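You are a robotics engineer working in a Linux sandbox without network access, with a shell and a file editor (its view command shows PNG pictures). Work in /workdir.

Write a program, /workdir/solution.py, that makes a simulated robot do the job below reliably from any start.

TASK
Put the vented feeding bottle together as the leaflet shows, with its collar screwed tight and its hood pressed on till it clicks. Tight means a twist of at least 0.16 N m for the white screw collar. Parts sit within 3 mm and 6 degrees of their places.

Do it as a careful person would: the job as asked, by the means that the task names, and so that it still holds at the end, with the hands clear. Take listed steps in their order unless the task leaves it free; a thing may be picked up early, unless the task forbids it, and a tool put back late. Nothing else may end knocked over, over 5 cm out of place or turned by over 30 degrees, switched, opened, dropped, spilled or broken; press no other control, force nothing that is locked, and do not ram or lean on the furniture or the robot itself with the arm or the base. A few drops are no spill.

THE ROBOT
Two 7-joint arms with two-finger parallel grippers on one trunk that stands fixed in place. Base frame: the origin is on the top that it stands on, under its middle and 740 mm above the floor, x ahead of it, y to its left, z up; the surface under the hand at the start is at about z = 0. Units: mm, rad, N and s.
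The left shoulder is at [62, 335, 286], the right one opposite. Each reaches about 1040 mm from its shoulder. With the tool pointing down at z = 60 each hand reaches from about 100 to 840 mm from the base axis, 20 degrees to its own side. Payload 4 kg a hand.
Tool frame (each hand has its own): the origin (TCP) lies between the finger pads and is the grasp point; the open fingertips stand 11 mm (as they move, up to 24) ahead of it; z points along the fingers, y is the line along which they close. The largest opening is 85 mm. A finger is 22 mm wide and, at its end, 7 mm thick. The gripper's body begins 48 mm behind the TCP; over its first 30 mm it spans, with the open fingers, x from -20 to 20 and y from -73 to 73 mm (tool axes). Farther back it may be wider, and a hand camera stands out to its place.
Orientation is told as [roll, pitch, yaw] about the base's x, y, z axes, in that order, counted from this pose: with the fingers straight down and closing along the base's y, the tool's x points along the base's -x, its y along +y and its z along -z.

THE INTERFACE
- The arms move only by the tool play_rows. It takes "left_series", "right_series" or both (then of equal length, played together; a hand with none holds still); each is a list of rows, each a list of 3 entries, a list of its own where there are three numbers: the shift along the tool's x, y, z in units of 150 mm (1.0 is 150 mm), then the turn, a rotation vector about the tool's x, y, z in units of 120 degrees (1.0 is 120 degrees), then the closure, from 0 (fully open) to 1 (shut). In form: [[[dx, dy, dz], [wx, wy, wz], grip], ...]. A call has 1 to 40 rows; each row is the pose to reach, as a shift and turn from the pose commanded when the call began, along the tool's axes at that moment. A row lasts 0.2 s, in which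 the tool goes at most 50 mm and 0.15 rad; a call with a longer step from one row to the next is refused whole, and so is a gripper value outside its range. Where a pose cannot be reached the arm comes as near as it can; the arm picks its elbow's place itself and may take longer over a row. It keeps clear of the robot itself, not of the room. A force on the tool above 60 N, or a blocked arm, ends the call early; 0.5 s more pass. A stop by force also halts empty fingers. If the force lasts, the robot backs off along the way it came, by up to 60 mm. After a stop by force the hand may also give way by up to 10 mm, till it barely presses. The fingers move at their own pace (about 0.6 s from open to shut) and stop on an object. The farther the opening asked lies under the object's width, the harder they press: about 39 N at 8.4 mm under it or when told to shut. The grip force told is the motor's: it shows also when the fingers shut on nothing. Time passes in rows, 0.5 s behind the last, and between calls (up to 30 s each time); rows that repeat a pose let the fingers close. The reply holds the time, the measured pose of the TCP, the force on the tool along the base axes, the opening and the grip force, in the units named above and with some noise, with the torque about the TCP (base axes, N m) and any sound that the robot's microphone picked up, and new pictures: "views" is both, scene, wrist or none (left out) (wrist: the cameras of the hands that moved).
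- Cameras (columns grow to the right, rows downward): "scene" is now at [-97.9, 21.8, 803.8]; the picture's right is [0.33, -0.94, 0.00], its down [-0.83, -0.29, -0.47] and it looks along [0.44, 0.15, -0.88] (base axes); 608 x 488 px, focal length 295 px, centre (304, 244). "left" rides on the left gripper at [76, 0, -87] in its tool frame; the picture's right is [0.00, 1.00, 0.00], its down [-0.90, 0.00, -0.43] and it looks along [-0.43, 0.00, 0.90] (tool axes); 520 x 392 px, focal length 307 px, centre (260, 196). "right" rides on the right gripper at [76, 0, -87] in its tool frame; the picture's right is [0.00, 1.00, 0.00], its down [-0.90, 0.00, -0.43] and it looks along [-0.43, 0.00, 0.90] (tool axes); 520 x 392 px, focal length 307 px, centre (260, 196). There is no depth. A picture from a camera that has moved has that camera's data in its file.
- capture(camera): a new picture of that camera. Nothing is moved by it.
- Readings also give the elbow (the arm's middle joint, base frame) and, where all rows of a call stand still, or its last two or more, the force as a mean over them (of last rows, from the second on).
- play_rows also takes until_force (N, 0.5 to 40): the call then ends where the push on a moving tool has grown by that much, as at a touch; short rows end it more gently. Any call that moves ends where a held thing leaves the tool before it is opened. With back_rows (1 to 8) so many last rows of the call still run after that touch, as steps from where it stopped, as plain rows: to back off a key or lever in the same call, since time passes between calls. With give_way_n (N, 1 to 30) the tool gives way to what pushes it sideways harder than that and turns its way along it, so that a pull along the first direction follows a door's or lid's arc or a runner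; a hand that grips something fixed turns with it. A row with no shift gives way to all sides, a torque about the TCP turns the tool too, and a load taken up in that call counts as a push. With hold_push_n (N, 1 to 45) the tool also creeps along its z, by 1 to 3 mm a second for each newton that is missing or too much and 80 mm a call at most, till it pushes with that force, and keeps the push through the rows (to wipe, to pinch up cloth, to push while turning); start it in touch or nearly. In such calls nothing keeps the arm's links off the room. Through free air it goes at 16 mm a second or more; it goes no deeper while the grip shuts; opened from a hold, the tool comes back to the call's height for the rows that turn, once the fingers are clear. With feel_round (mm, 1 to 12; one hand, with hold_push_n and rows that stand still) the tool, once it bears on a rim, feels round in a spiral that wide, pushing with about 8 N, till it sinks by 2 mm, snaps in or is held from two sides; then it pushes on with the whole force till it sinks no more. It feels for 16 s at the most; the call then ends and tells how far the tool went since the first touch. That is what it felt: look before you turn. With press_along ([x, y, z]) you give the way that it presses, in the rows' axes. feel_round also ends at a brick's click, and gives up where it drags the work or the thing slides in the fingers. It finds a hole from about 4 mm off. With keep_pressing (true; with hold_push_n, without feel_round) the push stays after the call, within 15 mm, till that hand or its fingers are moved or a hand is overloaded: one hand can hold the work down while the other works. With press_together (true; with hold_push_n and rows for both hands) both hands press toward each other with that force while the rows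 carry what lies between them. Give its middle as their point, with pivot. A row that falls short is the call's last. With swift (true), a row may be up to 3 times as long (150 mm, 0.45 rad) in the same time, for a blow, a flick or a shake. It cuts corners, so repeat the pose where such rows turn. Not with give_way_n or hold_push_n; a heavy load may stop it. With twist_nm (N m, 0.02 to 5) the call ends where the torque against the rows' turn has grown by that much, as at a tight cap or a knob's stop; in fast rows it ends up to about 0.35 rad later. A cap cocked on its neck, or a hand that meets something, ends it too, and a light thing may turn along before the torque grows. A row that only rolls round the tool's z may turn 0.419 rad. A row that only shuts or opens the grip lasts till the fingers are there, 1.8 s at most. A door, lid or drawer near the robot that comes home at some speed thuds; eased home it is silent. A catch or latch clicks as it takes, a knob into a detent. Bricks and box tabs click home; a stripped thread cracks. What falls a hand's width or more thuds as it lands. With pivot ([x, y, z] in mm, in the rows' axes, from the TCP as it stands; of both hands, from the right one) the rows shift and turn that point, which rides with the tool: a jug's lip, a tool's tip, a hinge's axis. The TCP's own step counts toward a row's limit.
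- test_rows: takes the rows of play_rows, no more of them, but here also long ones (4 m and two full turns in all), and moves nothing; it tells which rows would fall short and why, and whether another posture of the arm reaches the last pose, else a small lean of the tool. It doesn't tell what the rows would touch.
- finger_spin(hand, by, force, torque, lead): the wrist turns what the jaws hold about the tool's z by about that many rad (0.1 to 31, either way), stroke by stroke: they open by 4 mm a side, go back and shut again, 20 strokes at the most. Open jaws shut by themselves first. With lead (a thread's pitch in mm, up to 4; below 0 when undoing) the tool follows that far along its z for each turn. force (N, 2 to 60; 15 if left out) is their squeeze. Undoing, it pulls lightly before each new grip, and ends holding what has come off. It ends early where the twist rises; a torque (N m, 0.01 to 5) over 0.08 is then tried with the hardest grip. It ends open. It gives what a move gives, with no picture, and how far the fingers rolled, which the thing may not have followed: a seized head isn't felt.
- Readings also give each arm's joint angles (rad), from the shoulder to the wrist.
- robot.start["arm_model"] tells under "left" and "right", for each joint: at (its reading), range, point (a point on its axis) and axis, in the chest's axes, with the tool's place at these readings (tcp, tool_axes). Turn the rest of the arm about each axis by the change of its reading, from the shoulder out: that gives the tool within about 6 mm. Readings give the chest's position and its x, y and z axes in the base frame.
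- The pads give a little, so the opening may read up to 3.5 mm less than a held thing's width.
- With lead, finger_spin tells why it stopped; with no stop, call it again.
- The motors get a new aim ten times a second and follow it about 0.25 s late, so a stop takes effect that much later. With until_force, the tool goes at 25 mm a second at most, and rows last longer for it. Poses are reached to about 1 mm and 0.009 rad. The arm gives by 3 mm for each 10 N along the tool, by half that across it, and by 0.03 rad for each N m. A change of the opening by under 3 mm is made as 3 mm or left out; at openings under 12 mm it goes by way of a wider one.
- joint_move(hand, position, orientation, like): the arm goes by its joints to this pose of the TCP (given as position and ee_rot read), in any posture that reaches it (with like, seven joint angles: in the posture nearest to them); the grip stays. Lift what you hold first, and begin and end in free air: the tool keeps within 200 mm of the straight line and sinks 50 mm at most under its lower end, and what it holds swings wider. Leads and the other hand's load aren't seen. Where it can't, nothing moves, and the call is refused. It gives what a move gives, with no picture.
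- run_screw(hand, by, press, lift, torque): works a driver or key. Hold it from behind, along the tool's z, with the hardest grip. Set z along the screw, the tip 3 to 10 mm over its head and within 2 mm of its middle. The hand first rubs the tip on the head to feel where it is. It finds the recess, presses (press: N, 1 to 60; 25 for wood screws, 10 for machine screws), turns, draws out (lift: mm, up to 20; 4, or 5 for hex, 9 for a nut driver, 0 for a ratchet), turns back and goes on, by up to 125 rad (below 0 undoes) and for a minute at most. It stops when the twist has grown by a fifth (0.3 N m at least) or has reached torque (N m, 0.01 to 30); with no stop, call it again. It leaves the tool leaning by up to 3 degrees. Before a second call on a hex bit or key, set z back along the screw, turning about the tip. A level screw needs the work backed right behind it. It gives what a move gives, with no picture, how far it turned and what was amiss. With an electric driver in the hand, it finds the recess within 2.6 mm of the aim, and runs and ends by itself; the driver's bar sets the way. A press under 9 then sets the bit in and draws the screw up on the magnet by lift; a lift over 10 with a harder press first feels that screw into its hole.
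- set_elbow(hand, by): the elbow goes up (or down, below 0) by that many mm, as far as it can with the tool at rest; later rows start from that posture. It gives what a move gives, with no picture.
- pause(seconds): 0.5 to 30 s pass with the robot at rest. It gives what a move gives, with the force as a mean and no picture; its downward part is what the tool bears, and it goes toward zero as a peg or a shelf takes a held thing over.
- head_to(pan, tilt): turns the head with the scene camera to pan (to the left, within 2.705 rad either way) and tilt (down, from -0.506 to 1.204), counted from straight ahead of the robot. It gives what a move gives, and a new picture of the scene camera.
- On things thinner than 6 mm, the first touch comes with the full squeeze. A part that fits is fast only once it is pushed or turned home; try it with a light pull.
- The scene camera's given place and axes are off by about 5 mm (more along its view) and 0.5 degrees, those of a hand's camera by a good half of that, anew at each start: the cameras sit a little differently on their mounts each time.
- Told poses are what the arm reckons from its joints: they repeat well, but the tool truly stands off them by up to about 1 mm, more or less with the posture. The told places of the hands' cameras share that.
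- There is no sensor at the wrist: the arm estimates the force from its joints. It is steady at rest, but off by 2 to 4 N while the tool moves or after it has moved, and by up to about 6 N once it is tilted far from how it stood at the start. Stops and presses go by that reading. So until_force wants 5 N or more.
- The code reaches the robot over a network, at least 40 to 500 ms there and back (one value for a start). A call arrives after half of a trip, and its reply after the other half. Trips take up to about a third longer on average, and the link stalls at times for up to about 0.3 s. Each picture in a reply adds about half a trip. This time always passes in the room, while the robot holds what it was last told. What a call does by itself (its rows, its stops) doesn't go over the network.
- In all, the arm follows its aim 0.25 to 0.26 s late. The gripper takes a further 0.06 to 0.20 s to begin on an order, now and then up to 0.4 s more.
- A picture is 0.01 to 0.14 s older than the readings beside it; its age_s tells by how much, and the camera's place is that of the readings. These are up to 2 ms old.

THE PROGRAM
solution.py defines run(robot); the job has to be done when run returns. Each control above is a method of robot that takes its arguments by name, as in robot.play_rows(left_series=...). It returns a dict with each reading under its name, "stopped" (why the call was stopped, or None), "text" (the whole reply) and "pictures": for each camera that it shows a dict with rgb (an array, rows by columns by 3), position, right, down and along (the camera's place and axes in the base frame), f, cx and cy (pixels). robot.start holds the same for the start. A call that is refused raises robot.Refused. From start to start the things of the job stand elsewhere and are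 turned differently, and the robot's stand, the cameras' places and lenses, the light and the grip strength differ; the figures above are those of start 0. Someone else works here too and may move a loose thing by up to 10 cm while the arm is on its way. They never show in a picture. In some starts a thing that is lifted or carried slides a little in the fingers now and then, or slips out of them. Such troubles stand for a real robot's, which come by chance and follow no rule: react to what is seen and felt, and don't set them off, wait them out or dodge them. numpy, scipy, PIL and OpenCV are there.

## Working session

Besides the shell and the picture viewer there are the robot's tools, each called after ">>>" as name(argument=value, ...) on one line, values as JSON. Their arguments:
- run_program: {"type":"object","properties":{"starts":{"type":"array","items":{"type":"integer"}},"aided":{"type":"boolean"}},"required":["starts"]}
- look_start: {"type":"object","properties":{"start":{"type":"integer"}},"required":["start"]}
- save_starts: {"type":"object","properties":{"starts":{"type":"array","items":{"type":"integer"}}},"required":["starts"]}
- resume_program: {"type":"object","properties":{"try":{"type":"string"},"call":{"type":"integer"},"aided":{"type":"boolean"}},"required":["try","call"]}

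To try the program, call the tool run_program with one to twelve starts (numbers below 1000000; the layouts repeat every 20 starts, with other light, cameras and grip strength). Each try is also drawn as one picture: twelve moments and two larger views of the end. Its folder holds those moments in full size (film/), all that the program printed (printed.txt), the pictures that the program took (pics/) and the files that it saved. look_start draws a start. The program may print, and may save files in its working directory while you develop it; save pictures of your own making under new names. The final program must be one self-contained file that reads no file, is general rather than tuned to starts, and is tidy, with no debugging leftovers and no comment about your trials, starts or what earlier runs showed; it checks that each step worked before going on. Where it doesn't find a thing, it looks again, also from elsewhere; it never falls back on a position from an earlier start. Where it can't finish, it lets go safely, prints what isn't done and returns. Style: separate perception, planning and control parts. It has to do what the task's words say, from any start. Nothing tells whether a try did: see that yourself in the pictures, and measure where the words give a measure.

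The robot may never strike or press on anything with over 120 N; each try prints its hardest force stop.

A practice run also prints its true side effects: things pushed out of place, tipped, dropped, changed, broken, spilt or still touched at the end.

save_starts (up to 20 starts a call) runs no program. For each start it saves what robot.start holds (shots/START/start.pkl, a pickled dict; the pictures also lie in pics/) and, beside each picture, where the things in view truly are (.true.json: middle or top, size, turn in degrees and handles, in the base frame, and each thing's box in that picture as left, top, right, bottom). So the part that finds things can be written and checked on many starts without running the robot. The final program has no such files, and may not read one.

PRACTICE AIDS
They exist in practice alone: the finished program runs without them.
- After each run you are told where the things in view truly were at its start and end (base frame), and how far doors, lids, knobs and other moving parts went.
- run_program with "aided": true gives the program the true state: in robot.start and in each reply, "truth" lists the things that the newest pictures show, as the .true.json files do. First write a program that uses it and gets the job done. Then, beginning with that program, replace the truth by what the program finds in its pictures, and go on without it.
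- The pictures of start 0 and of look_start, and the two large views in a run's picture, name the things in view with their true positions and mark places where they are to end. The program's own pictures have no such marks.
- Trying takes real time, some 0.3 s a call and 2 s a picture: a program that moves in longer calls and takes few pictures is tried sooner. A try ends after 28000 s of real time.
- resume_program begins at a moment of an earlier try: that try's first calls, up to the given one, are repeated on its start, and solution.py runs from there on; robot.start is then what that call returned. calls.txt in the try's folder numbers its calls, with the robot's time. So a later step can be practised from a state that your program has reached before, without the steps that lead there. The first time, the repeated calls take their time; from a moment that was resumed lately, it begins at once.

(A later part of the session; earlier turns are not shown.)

```bash
cd /workdir; cat src/b_see.py
```

```text
# ======================================================================================
# Perception: the outlines of the known shapes are fitted to the edges in the pictures
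# ======================================================================================

# Half sections (radius, height); a third entry marks a corner that shows as an edge.
SECTIONS = {
    BOTTLE: [(0, 0), (27, 0), (29, 3), (29, 99), (23, 108), (23, 125, 1), (20, 125, 1), (20, 115), (0, 115)],
    TUBE: [(0, 0), (4, 0), (4, 79), (19.7, 94.5), (19.7, 112.5), (23, 112.5), (23, 121, 1), (17.2, 121, 1),
           (17.2, 105), (0, 105)],
    PLUG: [(0, 0), (16.5, 0), (16.5, 6), (23, 6), (23, 8.5), (12, 8.5, 1), (12, 17.4, 1), (2.6, 17.6, 1), (2.6, 14), (0, 14)],
    TEAT: [(0, 0), (23, 0), (23, 3), (18.4, 3, 1), (18.4, 13), (15.8, 20.2), (6.1, 29, 1), (6.1, 37.5), (4.2, 41), (0, 41)],
    COLLAR: [(24.9, 0, 1), (28.8, 0), (28.8, 26.7, 1), (24, 26.7), (24, 34, 1), (18.8, 34, 1), (18.8, 24.8), (24.9, 24.8)],
    HOOD: [(0, 0), (27, 0), (27, 24), (24, 34.7), (17.8, 41, 1), (0, 41)],
}
# Colours, as angle (degrees) and length of (log(red / green), log(blue / green)).
TINTS = {TUBE: (142, 0.50), PLUG: (236, 0.58), TEAT: (290, 0.49), HOOD: (133, 0.30)}
SHEET = float(np.hypot(LEAFLET_HEIGHT, LEAFLET_LEAN))
TABLE = np.array([[40.0, -560.0], [920.0, 560.0]])


def tip_reach(opening):
    """How far the fingertips stand ahead of the TCP."""
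    return float(np.interp(opening, [0, 22, 46, 58, 72, 85], [24, 24, 22, 20, 16.5, 11]))


def axes_of(pose):
    return turn_onto(UP, pose.axis) if pose.axis[2] > -0.999 else TOOL_DOWN


class Shape:
    """The solid that a half section sweeps."""
    CELL = 0.25

    def __init__(self, section):
        self.corners = np.array([corner[:2] for corner in section], float)
        self.sharp = [len(corner) > 2 for corner in section]
        self.runs = unit(np.roll(self.corners, -1, axis=0) - self.corners)
        solid = np.zeros((int(self.corners[:, 1].max() / self.CELL) + 9, 130), np.uint8)
        cv2.fillPoly(solid, [np.round(self.corners / self.CELL + [0, 4]).astype(np.int32)], 1)
        self.solid = cv2.erode(solid, np.ones((5, 5), np.uint8)).astype(bool)

    def pierced(self, starts, directions, steps):
        """Which of those rays, in the shape's own axes, go through it."""
        ray = starts[:, None] + directions[:, None] * steps[..., None]
        rows = np.clip(ray[..., 2] / self.CELL + 4.5, 0, self.solid.shape[0] - 1).astype(int)
        columns = np.minimum(np.hypot(ray[..., 0], ray[..., 1]) / self.CELL + 0.5, self.solid.shape[1] - 1)
        return self.solid[rows, columns.astype(int)].any(axis=1)

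    def hides(self, pose, points, eye):
        axes, height = axes_of(pose), self.corners[:, 1].max()
        starts, directions = (points - pose.foot) @ axes, unit(eye - points) @ axes
        nearest = np.einsum("ij,ij->i", UP * height / 2 - starts, directions)
        steps = np.maximum(nearest[:, None] + np.arange(-1, 1, 1.5 / (height / 2 + 25)) * (height / 2 + 25), 1.0)
        return self.pierced(starts, directions, steps)

    def candidates(self, eye, spacing):
        """Points and directions of its corners and of the lines where it curves out of sight."""
        away, facing = np.hypot(*eye[:2]) + 1e-6, np.arctan2(eye[1], eye[0])
        points, tangents = [], []
        for k, (radius, z) in enumerate(self.corners):
            before, run = self.runs[k - 1], self.runs[k]
            if radius == 0:
                continue
            angles = np.linspace(0, 2 * np.pi, int(2 * np.pi * radius / spacing) + 4, endpoint=False)
            seen = [r[1] * (away * np.cos(angles) - radius) - r[0] * (eye[2] - z) > 0 for r in (before, run)]
            convex = before[0] * run[1] > before[1] * run[0]
            angles = facing + angles[seen[0] | seen[1] if self.sharp[k] else (seen[0] != seen[1]) & convex]
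            c, s = np.cos(angles), np.sin(angles)
            points.append(np.c_[radius * c, radius * s, np.full(len(c), z)])
            tangents.append(np.c_[-s, c, 0 * c])
            cosine = (radius + run[0] / run[1] * (eye[2] - z)) / away if run[1] > 0 else 1.0
            if abs(cosine) < 1:
                length = np.linalg.norm(self.corners[(k + 1) % len(self.corners)] - self.corners[k])
                count = int(length / spacing) + 1
                radii, heights = (self.corners[k] + np.outer((np.arange(count) + 0.5) / count * length, run)).T
                for angle in facing + np.array([-1, 1]) * np.arccos(cosine):
                    points.append(np.outer(radii, heading(angle)) + np.outer(heights, UP))
                    tangents.append(np.tile(run[0] * heading(angle) + run[1] * UP, (count, 1)))
        return np.concatenate(points), np.concatenate(tangents)

    def edges(self, pose, eye, spacing):
        """Its edges as seen from eye: points, directions, and which side of each is empty (or 0)."""
        axes = axes_of(pose)
        eye = axes.T @ (eye - pose.foot)
        points, tangents = self.candidates(eye, spacing)
        shown = ~self.pierced(points, unit(eye - points), 0.9 * np.arange(1, 42) ** 1.25)
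        points, tangents = points[shown], tangents[shown]
        rays = unit(points - eye)
        aside = unit(np.cross(rays, tangents))
        steps = np.sinh(np.linspace(-3, 3, 71)) * 9
        full = [self.pierced(points + sign * 1.2 * aside, rays, steps) for sign in (-1, 1)]
        return pose.foot + points @ axes.T, tangents @ axes.T, full[0].astype(float) - full[1]


SHAPES = {part: Shape(section) for part, section in SECTIONS.items()}


def sample(image, pixels):
    """Bilinear values of an image at pixels (..., 2); zero outside."""
    flat = pixels.reshape(-1, 2).astype(np.float32)
    spare = -len(flat) % 512
    flat = np.concatenate([flat, np.zeros((spare, 2), np.float32)]).reshape(-1, 512, 2)
    values = cv2.remap(image, flat, None, cv2.INTER_LINEAR).reshape(flat.shape[0] * 512, -1)
    return values[:len(values) - spare].reshape(*pixels.shape[:-1], *image.shape[2:])


def box_hides(low, high, points, eye):
    """Which points a box with those corners hides from eye (all in the box's axes)."""
    span = points - eye
    span = np.where(np.abs(span) < 1e-9, 1e-9, span)
    a, b = (low - eye) / span, (high - eye) / span
    enter, leave = np.minimum(a, b).max(axis=-1), np.maximum(a, b).min(axis=-1)
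    return (enter < leave) & (enter < 1) & (leave > 0)


class View:
    """A picture, with the camera's place and the maps that the fits read."""

    def __init__(self, picture, side, frame, opening):
        self.picture = picture
        self.side, self.frame, self.opening = side, frame, opening
        self.rgb = np.asarray(picture["rgb"], np.float32)
        self.told = Frame(np.array(picture["position"], float),
                          Rotation.from_matrix(np.array([picture[k] for k in ("right", "down", "along")]).T).as_matrix())
        self.camera = self.told
        self.focal, self.centre = picture["f"], np.array([picture["cx"], picture["cy"]]) - 0.5
        self.board = None       # the leaflet's sheet, once its place is known
        self.maps = {}

    def correct(self, mount):
        """Shifts and turns the camera in its own axes, by mount (6 numbers)."""
        self.camera = Frame(self.told.p + self.told.R @ mount[:3], self.told.R @ turn(mount[3:]))

    def project(self, points):
        local = (points - self.camera.p) @ self.camera.R
        return self.centre + self.focal * local[..., :2] / np.maximum(local[..., 2:], 1.0)

    def shows(self, points):
        """Which points lie in the picture and are not behind the camera's own hand."""
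        pixels = self.project(points)
        shown = ((pixels > 3) & (pixels < np.array(self.rgb.shape[1::-1]) - 4)).all(axis=-1)
        if self.board is not None:
            local, eye = ((p - self.board.p) @ self.board.R for p in (points, self.camera.p))
            shown &= ~box_hides(np.array([-LEAFLET_WIDTH / 2 - 3, -1, -3]), np.array([LEAFLET_WIDTH / 2 + 3, 4, SHEET + 3]), local, eye)
        if self.frame is not None:
            local, eye = ((p - self.frame.p) @ self.frame.R for p in (points, self.camera.p))
            half, tip = self.opening / 2, tip_reach(self.opening)
            boxes = (((-12, half, tip - 40), (12, half + 10, tip + 1)), ((-14, half + 5, -50), (14, half + 20, tip - 18)),
                     ((-18, half + 5, -90), (18, 78, tip - 38)), ((-20, 0, -90), (20, 78, -48)))
            for low, high in boxes:
                for mirror in ([1, 1, 1], [1, -1, 1]):
                    shown &= ~box_hides(np.array(low), np.array(high), local * mirror, eye * mirror)
        return shown

    def edge_map(self, blur):
        """Edge strength, from 0 to 1, as a vector at twice the angle of the edge's normal."""
        if ("edges", 0) not in self.maps:
            smooth = cv2.GaussianBlur(self.rgb, (0, 0), 0.7)
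            mixed = smooth @ np.float32([[0.33, 1.0, 0.5], [0.34, -1.0, 0.5], [0.33, 0.0, -1.0]])
            level = cv2.GaussianBlur(mixed[..., 0], (0, 0), 5.0) + 25
            gx, gy = (cv2.Scharr(mixed, -1, *order) / (32 * level[..., None]) for order in ((1, 0), (0, 1)))
            xx, xy, yy = (gx * gx).sum(2), (gx * gy).sum(2), (gy * gy).sum(2)
            strength = np.sqrt(xx + yy) + 1e-6
            self.maps["edges", 0] = np.dstack([xx - yy, 2 * xy]) / (strength * (strength + 0.04))[..., None]
        if ("edges", blur) not in self.maps:
            gain = np.float32(np.hypot(1, blur / 1.5))
            self.maps["edges", blur] = gain * cv2.GaussianBlur(self.maps["edges", 0], (0, 0), blur)
        return self.maps["edges", blur]

    def hues(self):
        """Log ratios of red and of blue to green, counted from the picture's grey."""
        if "hues" not in self.maps:
            logs = np.log(cv2.GaussianBlur(self.rgb, (0, 0), 0.7) + 6)
            hues = logs[..., [0, 2]] - logs[..., 1:2]
            self.maps["hues"] = hues - np.median(hues[::4, ::4], axis=(0, 1))
        return self.maps["hues"]

    def tint_map(self, part, blur):
        """From 0 to 1: how much each pixel has the part's colour."""
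        if (part, 0) not in self.maps:
            angle, length = TINTS[part]
            along, across = (self.hues() @ np.float32(heading(np.radians(angle + a))[:2]) for a in (0, 90))
            self.maps[part, 0] = np.clip((along - 1.2 * np.abs(across)) / (0.75 * length) - 0.15, 0, 1)
        if (part, blur) not in self.maps:
            self.maps[part, blur] = cv2.GaussianBlur(self.maps[part, 0], (0, 0), blur)
        return self.maps[part, blur]

    def tint_near(self, part, point, radius):
        pixel, span = self.project(point), radius * self.focal / np.linalg.norm(point - self.camera.p)
        (left, top), (right, bottom) = (np.maximum(pixel + sign * span, 0).astype(int) for sign in (-1, 1))
        return self.tint_map(part, 1.2)[top:bottom, left:right].sum() > 0.02 * span * span

    def response(self, part, points, tangents, empty, blur):
        """How well the picture agrees with a part's edges, point by point."""
        pixels = self.project(points)
        run = unit(self.project(points + 0.5 * tangents) - pixels)
        edge = sample(self.edge_map(blur), pixels)
        agreement = edge[..., 0] * (run[..., 1] ** 2 - run[..., 0] ** 2) - 2 * edge[..., 1] * run[..., 0] * run[..., 1]
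        if part in TINTS:
            tint, out = self.tint_map(part, blur), run[..., ::-1] * [-1, 1] * (0.7 + blur)
            agreement = agreement + empty * (sample(tint, pixels - out) - sample(tint, pixels + out))
        return agreement


class Outline:
    """The edges of a part that one view shows."""

    def __init__(self, view, part, pose, others=(), spacing=1.5, squash=1.0):
        points, tangents, empty = SHAPES[part].edges(pose, view.camera.p, spacing)
        if squash != 1.0:
            jaws = view.frame.R[:, 1]
            narrow = np.eye(3) - (1 - squash) * np.outer(jaws, jaws)
            points, tangents = pose.foot + (points - pose.foot) @ narrow, tangents @ narrow
        shown = view.shows(points)
        for other, at in others:
            shown &= ~SHAPES[other].hides(at, points, view.camera.p)
        self.view, self.part, self.share = view, part, shown.mean()
        self.points, self.tangents, self.empty = points[shown], tangents[shown], empty[shown]

    def total(self, points, blur):
        """The summed response with its points at those places (..., n, 3)."""
        return self.view.response(self.part, points, self.tangents, self.empty, blur).sum(axis=-1)


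@dataclass(frozen=True, eq=False)
class Freedom:
    """A way in which a fit may move a thing: a shift, or a turn about its pivot."""
    direction: np.ndarray
    spread: float           # how far it is expected to be off
    reach: float = 0.0      # how far the first, coarse search goes
    turns: bool = False


@dataclass(frozen=True, eq=False)
class Fit:
    poses: list
    score: float            # the mean response of the edges that show
    sights: float           # in how many views, counting parts of one, it shows

    @property
    def weight(self):
        return self.score * self.sights / (self.sights + 0.5)

    @property
    def pose(self):
        return self.poses[0]


def level_freedoms(reach, height_spread=None):
    freedoms = [Freedom(np.eye(3)[k], reach, reach) for k in (0, 1)]
    return freedoms + ([Freedom(UP, height_spread)] if height_spread else [])


def fit(views, members, freedoms, others=(), squash=1.0):
    """Moves the members [(part, pose)] as one thing to where the views show them best."""
    parts, poses = zip(*members)
    pivot = poses[0].at(parts[0].tips)
    pixel = min(np.linalg.norm(view.camera.p - pivot) / view.focal for view in views)
    scales = np.array([pixel / 25 if f.turns else pixel for f in freedoms])
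    spreads = np.array([f.spread for f in freedoms])
    twists = np.array([np.roll(np.r_[f.direction, 0, 0, 0], 3 * f.turns) for f in freedoms])
    amounts, moved = np.zeros(len(freedoms)), list(poses)
    for blur in (2.5, 1.2, 0.0):
        hiding = [(part, pose) for part, pose in zip(parts, moved) if part is not BOTTLE]
        outlines = [Outline(view, part, pose, [h for h in hiding if h[0] is not part] + list(others),
                            max(1.2, 2.5 * pixel), squash) for view in views for part, pose in zip(parts, moved)]
        sights = sum(outline.share for outline in outlines) / len(parts)
        outlines = [outline for outline in outlines if len(outline.points)]
        count = sum(len(outline.points) for outline in outlines)
        if count < 12:
            return Fit(list(poses), 0.0, sights)
        centre = pivot + (amounts @ twists)[:3]
        flows = [twists[:, None, :3] + np.cross(twists[:, None, 3:], o.points - centre) for o in outlines]

        def score(steps):
            return sum(o.total(o.points + np.tensordot(steps * scales, flow, 1), blur)
                       for o, flow in zip(outlines, flows)) / count

        def cost(steps):
            return 0.03 * np.log1p((((amounts + steps * scales) / spreads) ** 2).sum(axis=-1)) - score(steps)

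        steps = np.zeros(len(freedoms))
        if blur > 2:
            counts = [int(f.reach / scale / 2.5) for f, scale in zip(freedoms, scales)]
            grid = np.stack(np.meshgrid(*[2.5 * np.arange(-n, n + 1) for n in counts]), -1).reshape(-1, len(counts))
            steps = grid[np.argmin(np.concatenate([cost(chunk) for chunk in np.array_split(grid, len(grid) // 500 + 1)]))]
        simplex = steps + np.vstack([np.zeros(len(steps)), np.eye(len(steps)) * (0.6 + blur / 2)])
        steps = minimize(cost, steps, method="Nelder-Mead", options=dict(initial_simplex=simplex, xatol=0.04, fatol=1e-3)).x
        best = float(score(steps))
        amounts = amounts + steps * scales
        twist = amounts @ twists
        swing = turn(twist[3:])
        moved = [Pose(pivot + twist[:3] + swing @ (pose.foot - pivot), swing @ pose.axis) for pose in poses]
    return Fit(moved, best, sights)


def grid_over(low, high, step):
    xs, ys = (np.arange(a, b + step / 2, step) for a, b in zip(low, high))
    return np.array([[x, y, 0.0] for x in xs for y in ys])


def search(views, members, area=TABLE, others=(), count=4):
    """The best fits of the members [(part, pose)], given about the origin, anywhere in the area."""
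    tile, part = 66.0, members[0][0]
    shifts = grid_over([-30, -30], [30, 30], 6.0)
    peaks = []
    for centre in grid_over(area[0], area[1], tile):
        middle = centre + members[0][1].at(part.height * 0.8)
        seeing = [view for view in views if view.shows(middle + 25 * np.vstack([np.eye(3), -np.eye(3)])).any()]
        if part in TINTS and not any(view.tint_near(part, middle, tile) for view in seeing):
            continue
        totals, points = np.zeros(len(shifts)), 0
        for view in seeing:
            blur = min(2.5 * 2 ** round(np.log2(max(0.4 * 4 * view.focal / np.linalg.norm(middle - view.camera.p), 1))), 10)
            for member, pose in members:
                outline = Outline(view, member, Pose(pose.foot + centre, pose.axis), spacing=7.0)
                if len(outline.points):
                    totals += outline.total(outline.points + shifts[:, None], blur)
                    points += len(outline.points)
        peaks.append((totals.max() / (points + 40), centre + shifts[totals.argmax()]))
    fits, tried = [], []
    for _, place in sorted(peaks, key=lambda peak: -peak[0]):
        if len(tried) < count and all(np.linalg.norm(place - earlier) > 20 for earlier in tried):
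            tried.append(place)
            moved = [(member, Pose(pose.foot + place, pose.axis)) for member, pose in members]
            fits.append(fit(views, moved, level_freedoms(10.0), others))
    return sorted(fits, key=lambda found: -found.weight)


def board_of(leaflet):
    """The frame of the leaning sheet: x along its foot, z up the sheet."""
    return Frame(leaflet.p, leaflet.R @ turn([-np.arctan2(LEAFLET_LEAN, LEAFLET_HEIGHT), 0, 0]))


def leaflet_scores(views, placings, blur, density):
    """How well the leaflet's border shows at each placing (x, y, yaw)."""
    along_, up = np.array([LEAFLET_WIDTH, 0, 0]), np.array([0, LEAFLET_LEAN, LEAFLET_HEIGHT])
    shares = (np.arange(density) + 0.5)[:, None] / density
    local = np.vstack([(shares - 0.5) * along_ + k * up for k in (0, 1)] + [shares * up + k * along_ for k in (-0.5, 0.5)])
    runs = np.repeat(unit(np.array([along_, up])), 2 * density, axis=0)
    axes = turn(placings[:, 2:] * UP).astype(np.float32)
    points = np.einsum("nij,kj->nki", axes, local) + (placings * [1, 1, 0])[:, None]
    tangents = np.einsum("nij,kj->nki", axes, runs)
    return sum(view.response(None, points, tangents, 0, blur).mean(axis=1) for view in views) / len(views)


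def find_leaflet(views, parts_middle):
    """The leaflet's frame and score; it stands near the parts and faces them."""
    placings = np.array([[*(parts_middle + back * heading(yaw + np.pi / 2) + aside * heading(yaw))[:2], yaw]
                         for yaw in np.radians(np.arange(0, 360, 4)) for back in range(70, 440, 16)
                         for aside in range(-288, 289, 24)])
    scores = np.concatenate([leaflet_scores(views, chunk, 7.0, 5) for chunk in np.array_split(placings, 20)])
    best, tried = (0.0, None), []
    for placing in placings[np.argsort(-scores)[:400]]:
        if len(tried) < 12 and all(np.abs((placing - earlier) / [40, 40, 0.15]).max() > 1 for earlier in tried):
            tried.append(placing)
            for blur in (7.0, 2.5):
                simplex = placing + np.vstack([np.zeros(3), np.diag([1.5, 1.5, 0.006]) * blur])
                result = minimize(lambda x: -leaflet_scores(views, x[None], blur, 24)[0], placing, method="Nelder-Mead",
                                  options=dict(initial_simplex=simplex, xatol=0.5, fatol=1e-3))
                placing = result.x
            best = max(best, (-result.fun, Frame(placing * [1, 1, 0], turn(UP * placing[2]))), key=lambda b: b[0])
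    return best
```

```bash
cd /workdir; cat src/c_plan.py
```

```text
# ======================================================================================
# Planning: arm postures, room round the arms, and the choice of arm and grasp
# ======================================================================================

TRAVEL_HEIGHT = 360.0       # of the TCP, for moves by the joints: above all on the table
HOVER = 60.0                # a last look is taken this far back from a grasp
FAR_HOVER = 140.0
CARRY_GAP = 22.0            # a carried part passes this far above the bottle


def hand_spheres(opening):
    """Spheres (x, y, z, radius) that cover a hand and its wrist, in the tool frame."""
    half, tip = opening / 2, tip_reach(opening)
    side = [(x, half + 4.5 + flare, z, 5.0) for x in (-7, 0, 7)
            for z, flare in ((tip - 5, 0), (tip - 15, 1), (tip - 25, 3), (tip - 34, 5))]
    side += [(0, half + 14, -28, 15), (0, half + 16, -48, 17), (0, 52, -70, 22),
             (0, 42, -92, 22), (62, 25, -152, 28)]
    middle = [(0, 0, -72, 24), (0, 0, -112, 40), (0, 0, -155, 44), (0, 0, -205, 46),
              (0, 0, -255, 48), (80, 0, -98, 18), (55, 0, -105, 15), (-42, 0, -100, 18)]
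    return np.array(side + [(x, -y, z, r) for x, y, z, r in side] + middle, float)


def part_spheres(part, pose):
    radius = min(part.radius, part.height / 2 + 8)
    heights = np.linspace(min(radius, part.height / 2), part.height - min(radius, part.height / 2), 4)
    return np.array([[*pose.at(h), radius] for h in heights])


class ArmModel:
    """A shoulder-elbow-wrist arm, taken with its elbow up."""

    def __init__(self, start, side):
        model = start["arm_model"][side]
        chest = np.array(start["chest axes"]).T
        points = np.array(model["point"] + [model["tcp"]]) @ chest.T + start["chest position"]
        axes = unit(np.array(model["axis"]) @ chest.T)
        for i, reading in enumerate(model["at"]):      # stretch the arm straight up
            back = turn(-reading * axes[i])
            points[i + 1:] = (points[i + 1:] - points[i]) @ back.T + points[i]
            axes[i + 1:] = axes[i + 1:] @ back.T
        self.side = side
        self.outward = 1.0 if side == "left" else -1.0
        self.shoulder = np.array([*points[0, :2], points[1, 2]])
        self.upper, self.fore, self.hand = np.diff(points[[1, 3, 5, 7], 2])
        self.signs = np.sign(axes[np.arange(7), [2, 1, 2, 1, 2, 1, 2]])
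        self.limits = np.array(model["range"])

    def frame(self, joints):
        q = np.asarray(joints) * self.signs
        upper = Rotation.from_euler("ZYZ", q[:3]).as_matrix()
        fore = upper @ turn([0.0, q[3], 0.0])
        hand = fore @ Rotation.from_euler("ZYZ", q[4:]).as_matrix()
        p = self.shoulder + self.upper * upper[:, 2] + self.fore * fore[:, 2] + self.hand * hand[:, 2]
        return Frame(p, hand * [-1, -1, 1])

    def postures(self, places, axes):
        """Joint angles, elbows, wrists and the ease (1 is plenty, below 0 fails) of poses."""
        wrists = places - self.hand * axes[:, :, 2]
        span = wrists - self.shoulder
        length = np.linalg.norm(span, axis=1)
        a, b = self.upper, self.fore
        bend = np.arccos(np.clip((length ** 2 - a * a - b * b) / (2 * a * b), -1, 1))
        pan = np.arctan2(span[:, 1], span[:, 0])
        pitch = np.arccos(span[:, 2] / length) - np.arctan2(b * np.sin(bend), a + b * np.cos(bend))
        elbows = self.shoulder + a * np.c_[np.sin(pitch) * np.cos(pan), np.sin(pitch) * np.sin(pan), np.cos(pitch)]
        fore = Rotation.from_euler("ZY", np.c_[pan, pitch + bend]).as_matrix()
        m = fore.transpose(0, 2, 1) @ (axes * [-1, -1, 1])
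        joints = np.c_[pan, pitch, 0 * pan, bend, np.arctan2(m[:, 1, 2], m[:, 0, 2]),
                       np.arccos(np.clip(m[:, 2, 2], -1, 1)), np.arctan2(m[:, 2, 1], -m[:, 2, 0])]
        if abs(joints[0, 4]) > np.pi / 2 + 0.3:         # the same pose with the wrist bent back
            joints[:, 5] *= -1
            joints[:, [4, 6]] -= np.pi * np.sign(joints[:, [4, 6]])
        joints *= self.signs
        spare = np.minimum(joints - self.limits[:, 0], self.limits[:, 1] - joints)
        ease = (spare / [0.6, 0.3, 0.3, 0.25, 0.8, 0.2, 0.9]).min(axis=1)
        ease = np.minimum(ease, (a + b - 6 - length) / 30)
        ease = np.minimum(ease, 0.4 + 2 * np.abs(joints[:, 5]))
        if len(joints) > 1 and np.abs(np.diff(joints, axis=0)).max() > 1.0:
            ease[:] = -1.0
        return joints, elbows, wrists, ease

    def joints(self, frame):
        return self.postures(frame.p[None], frame.R[None])[0][0]

    def spheres(self, frames, opening):
        """Spheres over the hand and links at all those frames, and the ease of the worst."""
        places, axes = np.array([f.p for f in frames]), np.array([f.R for f in frames])
        _, elbows, wrists, ease = self.postures(places, axes)
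        local = hand_spheres(opening)
        hand = places[:, None] + np.einsum("nij,kj->nki", axes, local[:, :3])
        share = np.linspace(0, 1, 6)[None, :, None]
        links = np.concatenate([wrists[:, None] + share * (elbows - wrists)[:, None],
                                elbows[:, None] + 0.45 * share * (self.shoulder - elbows)[:, None]], axis=1)
        radii = np.r_[local[:, 3], np.full(links.shape[1], 56.0)]
        centres = np.concatenate([hand, links], axis=1)
        return np.c_[centres.reshape(-1, 3), np.tile(radii, len(frames))], float(ease.min())

    def aloft(self, frame):
        """The frame raised to the travel height, and drawn in as far as the reach needs."""
        high = frame.at_height(max(TRAVEL_HEIGHT, frame.p[2]))
        span = high.p - self.hand * high.R[:, 2] - self.shoulder
        level = np.hypot(*span[:2])
        wanted = np.clip(level, 170.0, np.sqrt(max(675.0 ** 2 - span[2] ** 2, 200.0 ** 2)))
        return high.shifted(unit(span * [1, 1, 0]) * (wanted - level))

    def parked(self):
        out = heading(self.outward * 1.5)
        return Frame(self.shoulder * [1, 1, 0] + 215 * out + 440 * UP, tool_axes(self.outward * np.pi))


def along(*corners, step=45.0):
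    """Frames along the straight path through those corners."""
    frames = [corners[0]]
    for a, b in zip(corners, corners[1:]):
        distance, angle = a.gap(b)
        count = int(max(distance / step, angle / 0.3)) + 1
        frames += [a.toward(b, k / count) if angle > 1e-3 else a.shifted((b.p - a.p) * k / count)
                   for k in range(1, count + 1)]
    return frames


class Obstacles:
    """Everything an arm must keep off. Room is a distance over the distance wished for."""

    def __init__(self, world, arms, without=()):
        self.leaflet = world.leaflet
        self.spheres = np.zeros((0, 4))
        mast = unit(np.array([-100.0, 0.0, 670.0]))
        self.posts = [(Pose(np.zeros(3)), 130.0, 55.0, 25.0), (Pose(np.array([55.0, 0, 85])), 50.0, 45.0, 25.0),
                      (Pose(130 * UP, mast), 800.0, 35.0, 60.0)]
        self.posts += [(Pose(arm.shoulder * [1, 1, 0]), 330.0, 55.0, 25.0) for arm in arms.values()]
        for part, pose in world.loose.items():
            if part not in without:
                height = world.stack_top() if part is BOTTLE else part.height
                self.posts.append((pose, height, part.radius, 25.0 if part in (BOTTLE, TUBE) else 10.0))
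        if world.sleeve is not None and "sleeve" not in without:
            self.posts.append((Pose(world.sleeve * [1, 1, 0]), SLEEVE_HEIGHT, SLEEVE_RADIUS, 15.0))

    def with_arm(self, arm, frame, opening):
        self.spheres = arm.spheres([frame], opening)[0]
        self.spheres = self.spheres[self.spheres[:, 3] > 10]
        return self

    def rooms(self, spheres):
        centres, radii = spheres[:, :3], spheres[:, 3]
        rooms = [((centres[:, 2] - radii) / np.where(radii > 10, 18.0, 0.1)).min()]
        for pose, length, radius, wish in self.posts:
            offset = centres - pose.foot
            height = offset @ pose.axis
            beside = np.sqrt(np.maximum((offset ** 2).sum(axis=1) - height ** 2, 0)) - radius
            beyond = np.abs(height - length / 2) - length / 2
            gap = np.hypot(np.maximum(beside, 0), np.maximum(beyond, 0)) + np.minimum(np.maximum(beside, beyond), 0)
            rooms.append((gap - radii).min() / wish)
        if self.leaflet is not None:
            x, y, z = ((centres - self.leaflet.p) @ self.leaflet.R).T
            front = unit(np.array([-LEAFLET_HEIGHT, LEAFLET_LEAN]))
            back = unit(np.array([LEAFLET_HEIGHT, LEAFLET_DEPTH - LEAFLET_LEAN]))
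            off = np.max([front[0] * y + front[1] * z, back[0] * (y - LEAFLET_DEPTH) + back[1] * z,
                          z - LEAFLET_HEIGHT], axis=0)
            aside = np.abs(x) - LEAFLET_WIDTH / 2
            gap = np.where((off > 0) & (aside > 0), np.hypot(off, aside), np.maximum(off, aside))
            rooms.append((gap - radii).min() / 55.0)
        if len(self.spheres):
            big = spheres[radii > 10]
            gap = np.linalg.norm(big[:, None, :3] - self.spheres[:, :3], axis=2) - big[:, 3:] - self.spheres[:, 3]
            rooms.append((gap / np.where((big[:, 3:] > 50) | (self.spheres[:, 3] > 50), 70.0, 12.0)).min() + 0.5)
        return rooms


@dataclass(frozen=True, eq=False)
class Grasp:
    side: str
    frame: Frame
    opening: float
    merit: float


def merit_of(rooms):
    """Near 1 where all rooms are ample; the tightest one counts most."""
    return float(1 - np.sum(np.exp(-2.2 * np.array(rooms))) * 1.5)


def beside(frame):
    """The frame from which the camera sees what lies under that one, past a held part."""
    return frame.shifted(-55 * unit(frame.R[:, 0] * [1, 1, 0]))


def seat_frame(hold, seat, axes):
    """The tool frame, turned as near to axes as may be, that puts a held part at its seat."""
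    axes = turn_onto(axes @ hold.axis, seat.axis) @ axes
    return Frame(seat.foot - axes @ hold.foot, axes)


def grasp_frame(part, pose, axes):
    """The tool frame with those axes whose pads take the part at its gripping height."""
    slant = angle_between(-axes[:, 2], pose.axis)
    middle = pose.at(part.tips + 6 + 4 * np.sin(slant))
    return Frame(middle - (tip_reach(part.width) - 6) * axes[:, 2], axes)


class Planner:
    def __init__(self, start, world):
        self.world = world
        self.arms = {side: ArmModel(start, side) for side in SIDES}

    def obstacles(self, side, without=()):
        """What that arm has to keep off while the other one is parked."""
        other = self.arms[SIDES[side == "left"]]
        return Obstacles(self.world, self.arms, without).with_arm(other, other.parked(), 85.0)

    def rooms(self, side, frames, opening, obstacles):
        spheres, ease = self.arms[side].spheres(frames, opening)
        return [ease] if ease <= 0 else [ease] + obstacles.rooms(spheres)

    def carry_height(self, part, pose):
        """The height of the part's foot while it is carried."""
        clear = SLEEVE_HEIGHT if part is TUBE else pose.foot[2]
        return max(self.world.stack_top(), clear) + CARRY_GAP

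    def pick(self, part, favoured=None, shunned=()):
        """The best grasp from which a standing part can be carried to its seat."""
        pose, seat = self.world.loose[part], self.world.seat_of(part)
        opening = min(part.width + 16, 85.0)
        rise = UP * (self.carry_height(part, pose) - pose.foot[2])
        best = Grasp(None, None, 0.0, -np.inf)
        for side, arm in self.arms.items():
            at_part, at_bottle = self.obstacles(side, [part]), self.obstacles(side, [part, BOTTLE])
            for lean in np.radians([0, 12, -12, 24, -24]):
                cost = 1.2 * abs(lean) + 0.12 * (favoured not in (None, side))
                for yaw in np.radians(np.arange(0, 360, 12)):
                    grasp = grasp_frame(part, pose, tool_axes(yaw, lean))
                    if best.merit > 1 - cost or any(side == g.side and grasp.gap(g.frame)[1] < 0.5 for g in shunned):
                        continue
                    down = seat_frame(pose.within(grasp), seat, grasp.R)
                    over, far = down.at_height(grasp.p[2] + rise[2]), grasp.backed(FAR_HOVER)
                    path = along(arm.aloft(far), far, grasp, grasp.shifted(rise), beside(over), over)
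                    rooms = self.rooms(side, path, opening, at_part)
                    if min(rooms) > 0:
                        rooms += self.rooms(side, along(down, over, arm.aloft(over)), opening, at_bottle)
                    if min(rooms) > 0 and merit_of(rooms) - cost > best.merit:
                        best = Grasp(side, grasp, opening, merit_of(rooms) - cost)
        return best if best.side else None

    def screwing(self):
        """The grasps of the hand that holds the bottle and of the one that turns the collar."""
        bottle, collar = self.world.loose[BOTTLE], self.world.seat_of(COLLAR)
        best = None
        for side, arm in self.arms.items():
            top = self.arms[SIDES[side == "left"]]
            to_bottle = bottle.foot - top.shoulder
            facing = np.arctan2(to_bottle[1], to_bottle[0]) + np.pi
            turning = grasp_frame(COLLAR, collar, tool_axes(facing))
            sweep = [grasp_frame(COLLAR, collar, tool_axes(facing + a)) for a in np.linspace(1.5, -1.5, 9)]
            sweep = along(top.aloft(turning), turning, sweep[0]) + sweep
            around = self.obstacles(side, [BOTTLE])
            for yaw in np.radians(np.arange(0, 360, 7.5)):
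                hold = Frame(bottle.at(BOTTLE.tips) - 5 * heading(yaw), tool_axes(yaw, np.radians(60)))
                rooms = self.rooms(side, along(*self.holder_path(side, hold)), 85.0, around)
                if min(rooms) > 0:
                    both = Obstacles(self.world, self.arms, [BOTTLE]).with_arm(arm, hold, BOTTLE.width)
                    rooms += self.rooms(top.side, sweep, 70.0, both)
                if min(rooms) > 0 and (best is None or merit_of(rooms) > best[0].merit):
                    best = Grasp(side, hold, 85.0, merit_of(rooms)), Grasp(top.side, turning, 74.0, merit_of(rooms))
        return best

    def holder_path(self, side, hold):
        back = -unit(hold.R[:, 2] * [1, 1, 0])
        near = hold.shifted(55 * back + 18 * UP)
        above = hold.shifted(75 * back + 120 * UP)
        return self.arms[side].aloft(above), above, near, hold

    def lookouts(self, side):
        """Frames from which that hand's camera overlooks the table."""
        out = self.arms[side].outward
        spots = ((270, 200, 90), (540, 200, 90), (330, -40, 115))
        return [self.arms[side].aloft(Frame(np.array([x, out * y, 410.0]), tool_axes(-out * np.radians(yaw))))
                for x, y, yaw in spots]

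    def swivels(self, side, frame, obstacles):
        """Frames turned about the tool's z, as far apart as there is room for."""
        angles = [0.0, 0.0]
        for end, sign in enumerate((-1, 1)):
            for angle in sign * np.arange(0.25, 1.8, 0.25):
                turned = Frame(frame.p, frame.R @ turn(UP * angle))
                if min(self.rooms(side, along(frame, turned), 85.0, obstacles)) < 0.45:
                    break
                angles[end] = angle
        low = max(angles[0], min(-1.0, angles[1] - 2.0))
        return [Frame(frame.p, frame.R @ turn(UP * a)) for a in (low, min(angles[1], low + 2.0)) if a]
```

```bash
cd /workdir; cat src/d_control.py; cat src/b_stub.py
```

```text
# ======================================================================================
# Control: the hands, and the steps of the job
# ======================================================================================

ROW_SHIFT, ROW_TURN, MOST_ROWS = 150.0, np.radians(120.0), 40
FULL_OPENING = 85.0
TIGHT_TWIST = 0.5           # N m, well over the 0.16 asked for


class Failure(Exception):
    """A step that can't be finished."""


class Link:
    """The robot, its latest reply and its latest readings."""

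    def __init__(self, robot):
        self.robot = robot
        self.reply = robot.start
        self.readings = dict(robot.start)

    def call(self, control, **arguments):
        try:
            self.reply = getattr(self.robot, control)(**arguments)
        except self.robot.Refused as refusal:
            raise Failure(f"the robot refused {control}: {refusal}") from refusal
        self.readings.update(self.reply)
        return self.reply


class Hand:
    def __init__(self, link, arm):
        self.link, self.arm, self.side = link, arm, arm.side
        self.asked = FULL_OPENING
        self.is_parked = False

    def read(self, name):
        return np.array(self.link.readings[f"{self.side}_{name}"], float)

    @property
    def frame(self):
        return Frame(self.read("position"), Rotation.from_euler("xyz", self.read("ee_rot")).as_matrix() @ TOOL_DOWN)

    @property
    def opening(self):
        return float(self.read("gripper_width"))

    def play(self, rows, **options):
        closure = float(np.clip(1 - self.asked / FULL_OPENING, 0, 1))
        series = [[list(shift / ROW_SHIFT), list(swing / ROW_TURN), closure] for shift, swing in rows]
        self.is_parked = False
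        return self.link.call("play_rows", **{f"{self.side}_series": series}, **options)

    def move(self, goal, stride=30.0, **options):
        """Goes straight to the goal, easing in and out. Returns why it stopped, if it did."""
        start = self.frame
        shift = start.R.T @ (goal.p - start.p)
        swing = Rotation.from_matrix(start.R.T @ goal.R).as_rotvec()
        count = int(1.5 * max(np.linalg.norm(shift) / stride, np.linalg.norm(swing) / 0.13)) + 1
        if count >= MOST_ROWS:
            return self.move(start.toward(goal, 0.5), stride, **options) or self.move(goal, stride, **options)
        shares = np.arange(1, count + 1) / count
        shares = np.r_[shares * shares * (3 - 2 * shares), 1.0]
        return self.play([(share * shift, share * swing) for share in shares], **options)["stopped"]

    def settle(self, goal, stride=30.0):
        """Moves, and takes out the small error that is left."""
        stopped = self.move(goal, stride)
        distance, angle = self.frame.gap(goal)
        if not stopped and (distance > 0.35 or angle > 0.005):
            stopped = self.move(goal, stride)
        return stopped

    def feel(self, goal, force=7.0):
        """Goes slowly to the goal, or till it touches."""
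        start = self.frame
        shift = start.R.T @ (goal.p - start.p)
        count = min(int(np.linalg.norm(shift) / 2.5) + 1, MOST_ROWS)
        return self.play([(shift * k / count, np.zeros(3)) for k in range(1, count + 1)], until_force=force)["stopped"]

    def grip(self, opening):
        self.asked = opening
        return self.play([(np.zeros(3), np.zeros(3))] * 3)["stopped"]

    def rise(self):
        here = self.frame
        if here.p[2] < TRAVEL_HEIGHT - 5:
            self.move(self.arm.aloft(here), stride=42.0)

    def swing_to(self, goal):
        """Goes by the joints, high over the table, in pieces short enough to foresee."""
        self.rise()
        first, last = self.read("joint angles"), self.arm.joints(goal)
        count = int(np.max(np.abs(last - first) / [1.0, 1.0, 1.0, 1.2, 1.2, 1.2, 7.0])) + 1
        for k in range(1, count + 1):
            joints = first + (last - first) * k / count
            frame = goal if k == count else self.arm.frame(joints)
            frame = frame.at_height(max(frame.p[2], TRAVEL_HEIGHT))
            self.link.call("joint_move", hand=self.side, position=list(frame.p), like=list(joints),
                           orientation=list(Rotation.from_matrix(frame.R @ TOOL_DOWN).as_euler("xyz")))
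        self.is_parked = False

    def travel(self, goal):
        """Goes to a goal in free air: straight where that is near, else from above."""
        distance, angle = self.frame.gap(goal)
        if distance > 110 or angle > 0.1:
            self.swing_to(self.arm.aloft(goal))
        if self.frame.gap(goal)[0] > 2:
            self.move(goal, stride=42.0)

    def park(self):
        if not self.is_parked:
            self.swing_to(self.arm.parked())
            self.is_parked = True

    def look(self):
        picture = self.link.call("capture", camera=self.side)["pictures"][self.side]
        return View(picture, self.side, self.frame, self.opening)


class Job:
    def __init__(self, robot):
        self.link = Link(robot)
        self.world = World()
        self.planner = Planner(robot.start, self.world)
        self.hands = {side: Hand(self.link, self.planner.arms[side]) for side in SIDES}
        self.eyes = Eyes(self.link)
        self.working = None
        self.calibrated = set()

    def use(self, side):
        self.hands[SIDES[side == "left"]].park()
        self.working = side
        return self.hands[side]

    def survey(self):
        views = []
        for hand in self.hands.values():
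            hand.rise()
        for side in SIDES:
            hand = self.use(side)
            for frame in self.planner.lookouts(side):
                hand.swing_to(frame)
                views.append(hand.look())
                self.eyes.note("survey", views[-1])
        hand.park()
        self.link.call("capture", camera="scene")
        self.eyes.note("survey", View(self.link.reply["pictures"]["scene"], "scene", None, 0))
        self.eyes.survey(views, self.world)

    def calibrate(self, hand, part):
        if hand.side in self.calibrated:
            return
        self.calibrated.add(hand.side)
        here = hand.frame
        for frame in self.planner.swivels(hand.side, here, self.planner.obstacles(hand.side)):
            hand.move(frame)
            self.eyes.find(part, hand.look(), self.world.loose.get(part) or self.world.seat_of(part), "swivel")
        hand.move(here)

    def fetch(self, part):
        for _ in range(6):
            grasp = self.planner.pick(part, self.working)
            if grasp is None:
                raise Failure(f"no hand can take the {part.name}")
            hand, planned = self.use(grasp.side), self.world.loose[part]
            hand.travel(grasp.frame.backed(FAR_HOVER))
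            hand.grip(FULL_OPENING)
            self.calibrate(hand, part)
            moved = False
            for back in (HOVER, 0.0, None):
                pose = self.eyes.find(part, hand.look(), self.world.loose[part], "pick")
                self.world.loose[part] = pose
                moved = np.linalg.norm(pose.foot - planned.foot) > 12
                if moved or back is None:
                    break
                frame = grasp_frame(part, pose, grasp.frame.R)
                if back:
                    hand.settle(frame.backed(back))
                else:
                    hand.asked = grasp.opening
                    hand.settle(frame.backed(35))
                    print("down", hand.feel(frame), hand.frame.p - frame.p)
            if moved:
                hand.move(grasp.frame.backed(FAR_HOVER))
                continue
            hand.grip(part.squeeze)
            print(part.name, "gripped", hand.opening, hand.read("finger_force"))
            return hand, pose.within(hand.frame)
        raise Failure(f"the {part.name} could not be taken")

    def place(self, part, hand, hold):
        world = self.world
        start = hand.frame
        rise = self.planner.carry_height(part, world.loose[part]) - world.loose[part].foot[2]
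        del world.loose[part]
        print("lift", hand.move(start.shifted(UP * rise), stride=25.0))
        hold = self.eyes.find(part, hand.look(), hold.carried_by(hand.frame), "held").within(hand.frame)
        over = seat_frame(hold, world.seat_of(part), start.R).at_height(start.p[2] + rise)
        print("carry", hand.move(beside(over), stride=25.0))
        view = hand.look()
        world.loose[BOTTLE] = self.eyes.find(BOTTLE, view, world.loose[BOTTLE], "stack")
        hold = self.eyes.find(part, view, hold.carried_by(hand.frame), None).within(hand.frame)
        down = seat_frame(hold, world.seat_of(part), start.R)
        hand.settle(down.at_height(over.p[2]))
        self.eyes.note("over", hand.look(), part.name)
        if part is TUBE:
            hand.settle(down.shifted(UP * 45))
        stopped = hand.feel(down.shifted(-6 * UP), force=6.0)
        print(part.name, "touch", hand.frame.p - down.p, hand.read("wrist_force"), (stopped or "")[:60])
        self.eyes.note("down", hand.look(), part.name)
        if part is TEAT:
            hand.grip(TEAT.width + 1)
            hand.feel(down.shifted(-8 * UP), force=6.0)
            print("flange", hand.frame.p - down.p)
        hand.grip(min(part.width + 16, FULL_OPENING))
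        hand.move(hand.frame.shifted(UP * 65))
        hand.grip(FULL_OPENING)
        world.fitted.append(part)
        self.eyes.find(part, hand.look(), world.seat_of(part), "seated")

    def tighten(self):
        plan = self.planner.screwing()
        if plan is None:
            raise Failure("the hands can't reach the bottle and its collar together")
        holding, turning = plan
        holder = self.use(holding.side)
        aloft, above, near, hold = self.planner.holder_path(holding.side, holding.frame)
        holder.swing_to(aloft)
        holder.grip(FULL_OPENING)
        print("holder", holder.move(above, stride=42.0))
        self.eyes.note("holder", holder.look())
        print("holder", holder.settle(near))
        self.eyes.note("holder", holder.look())
        print("holder", holder.feel(hold), holder.frame.p - hold.p)
        holder.grip(BOTTLE.squeeze)
        print("holds", holder.opening, holder.read("wrist_force"))
        top = self.hands[turning.side]
        top.travel(turning.frame.backed(HOVER + 20))
        top.grip(FULL_OPENING)
        self.calibrate(top, COLLAR)
        top.asked = turning.opening
        pose = self.eyes.find(COLLAR, top.look(), self.world.seat_of(COLLAR), "screw")
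        frame = grasp_frame(COLLAR, pose, turning.frame.R)
        top.settle(frame.backed(35))
        print("top", top.feel(frame), top.frame.p - frame.p)
        for _ in range(4):
            reply = self.link.call("finger_spin", hand=top.side, by=14.0, force=15.0, torque=TIGHT_TWIST, lead=THREAD_PITCH)
            print("spin", top.frame.p - frame.p, top.read("joint angles"), reply["stopped"], re.findall(r"(?:fingers rolled|strokes|stopped).*", reply["text"]))
            self.eyes.find(COLLAR, top.look(), self.world.seat_of(COLLAR), "spun")
            if "rose to the torque" in reply["text"]:
                break
        self.world.tight = True
        top.grip(FULL_OPENING)
        top.move(top.frame.backed(HOVER + 20))
        self.eyes.find(COLLAR, top.look(), self.world.seat_of(COLLAR), "tight")
        top.park()
        holder.grip(FULL_OPENING)
        holder.move(near)
        holder.move(above)
        self.working = holder.side

    def click_hood(self):
        hand = self.hands[self.working]
        seat = self.world.seat_of(HOOD)
        axes = hand.frame.R
        press = Frame(seat.at(HOOD.height) - tip_reach(14) * axes[:, 2], axes)
        hand.move(press.shifted(UP * 25))
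        hand.grip(14.0)
        hand.feel(press.shifted(-3 * UP), force=6.0)
        print("press", hand.frame.p - press.p)
        hand.feel(press.shifted(-35 * UP), force=40.0)
        print("press", hand.frame.p - press.p, hand.read("wrist_force"), re.findall("heard.*", self.link.reply["text"]))
        hand.move(press.shifted(UP * 70))
        hand.grip(FULL_OPENING)
        self.eyes.find(HOOD, hand.look(), seat, "clicked")

    def run(self):
        self.survey()
        for part in ORDER:
            self.place(part, *self.fetch(part))
            if part is COLLAR:
                self.tighten()
        self.click_hood()
        self.hands[self.working].rise()


def run(robot):
    job = Job(robot)
    try:
        job.run()
    finally:
        job.eyes.save()


import pickle
np.set_printoptions(precision=1, suppress=True, linewidth=170)
import builtins
_trace=open('trace.txt','w',buffering=1)
def print(*a): builtins.print(*a,file=_trace)
class View:
    def __init__(self, picture, side, frame, opening):
        self.picture, self.side, self.frame, self.opening = picture, side, frame, opening
class Eyes:
    KEY = {"bottle": "bottle", "vent tube": "tube", "vent plug": "plug", "teat": "teat", "screw collar": "collar", "hood": "hood"}
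    def __init__(self, link):
        self.link, self.log, self.T = link, [], {}
        self.update(link.reply)
    def update(self, reply):
        now = {t["name"].split()[-1]: t for t in reply.get("truth", [])}
        self.T.update(now)
        return now
    def note(self, tag, view, part=None):
        now = self.update(self.link.reply)
        self.log.append(dict(tag=tag, part=part, picture=view.picture, side=view.side, opening=view.opening, now=now, T=dict(self.T),
                             p=None if view.frame is None else view.frame.p, R=None if view.frame is None else view.frame.R))
    def pose(self, part):
        t = self.T[self.KEY[part.name]]
        return Pose(np.array(t["centre"]) - UP * (part.height / 2 + (0.5 if part.height % 2 else 0)))
    def survey(self, views, world):
        for part in (BOTTLE,) + ORDER:
            world.loose[part] = self.pose(part)
        R = turn(UP * np.radians(self.T["leaflet"]["yaw"]))
        world.leaflet = Frame(np.array([*self.T["leaflet"]["centre"][:2], 0.0]) - R[:, 1] * 96.5, R)
        world.sleeve = world.loose[TUBE].foot.copy()
    def find(self, part, view, guess, tag):
        if tag:
            self.note(tag, view, part.name)
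        pose = self.pose(part); t = self.T[self.KEY[part.name]]
        if tag not in ("pick", "swivel", "held", None, "stack") or np.linalg.norm(pose.foot - guess.foot) > 2 or t["tilt"] > 1:
            print("  ", tag, part.name, "off", pose.foot - guess.foot, "tilt", t["tilt"], "yaw", t["yaw"])
        return pose
    def save(self):
        pickle.dump(self.log, open("log.pkl", "wb"))
```

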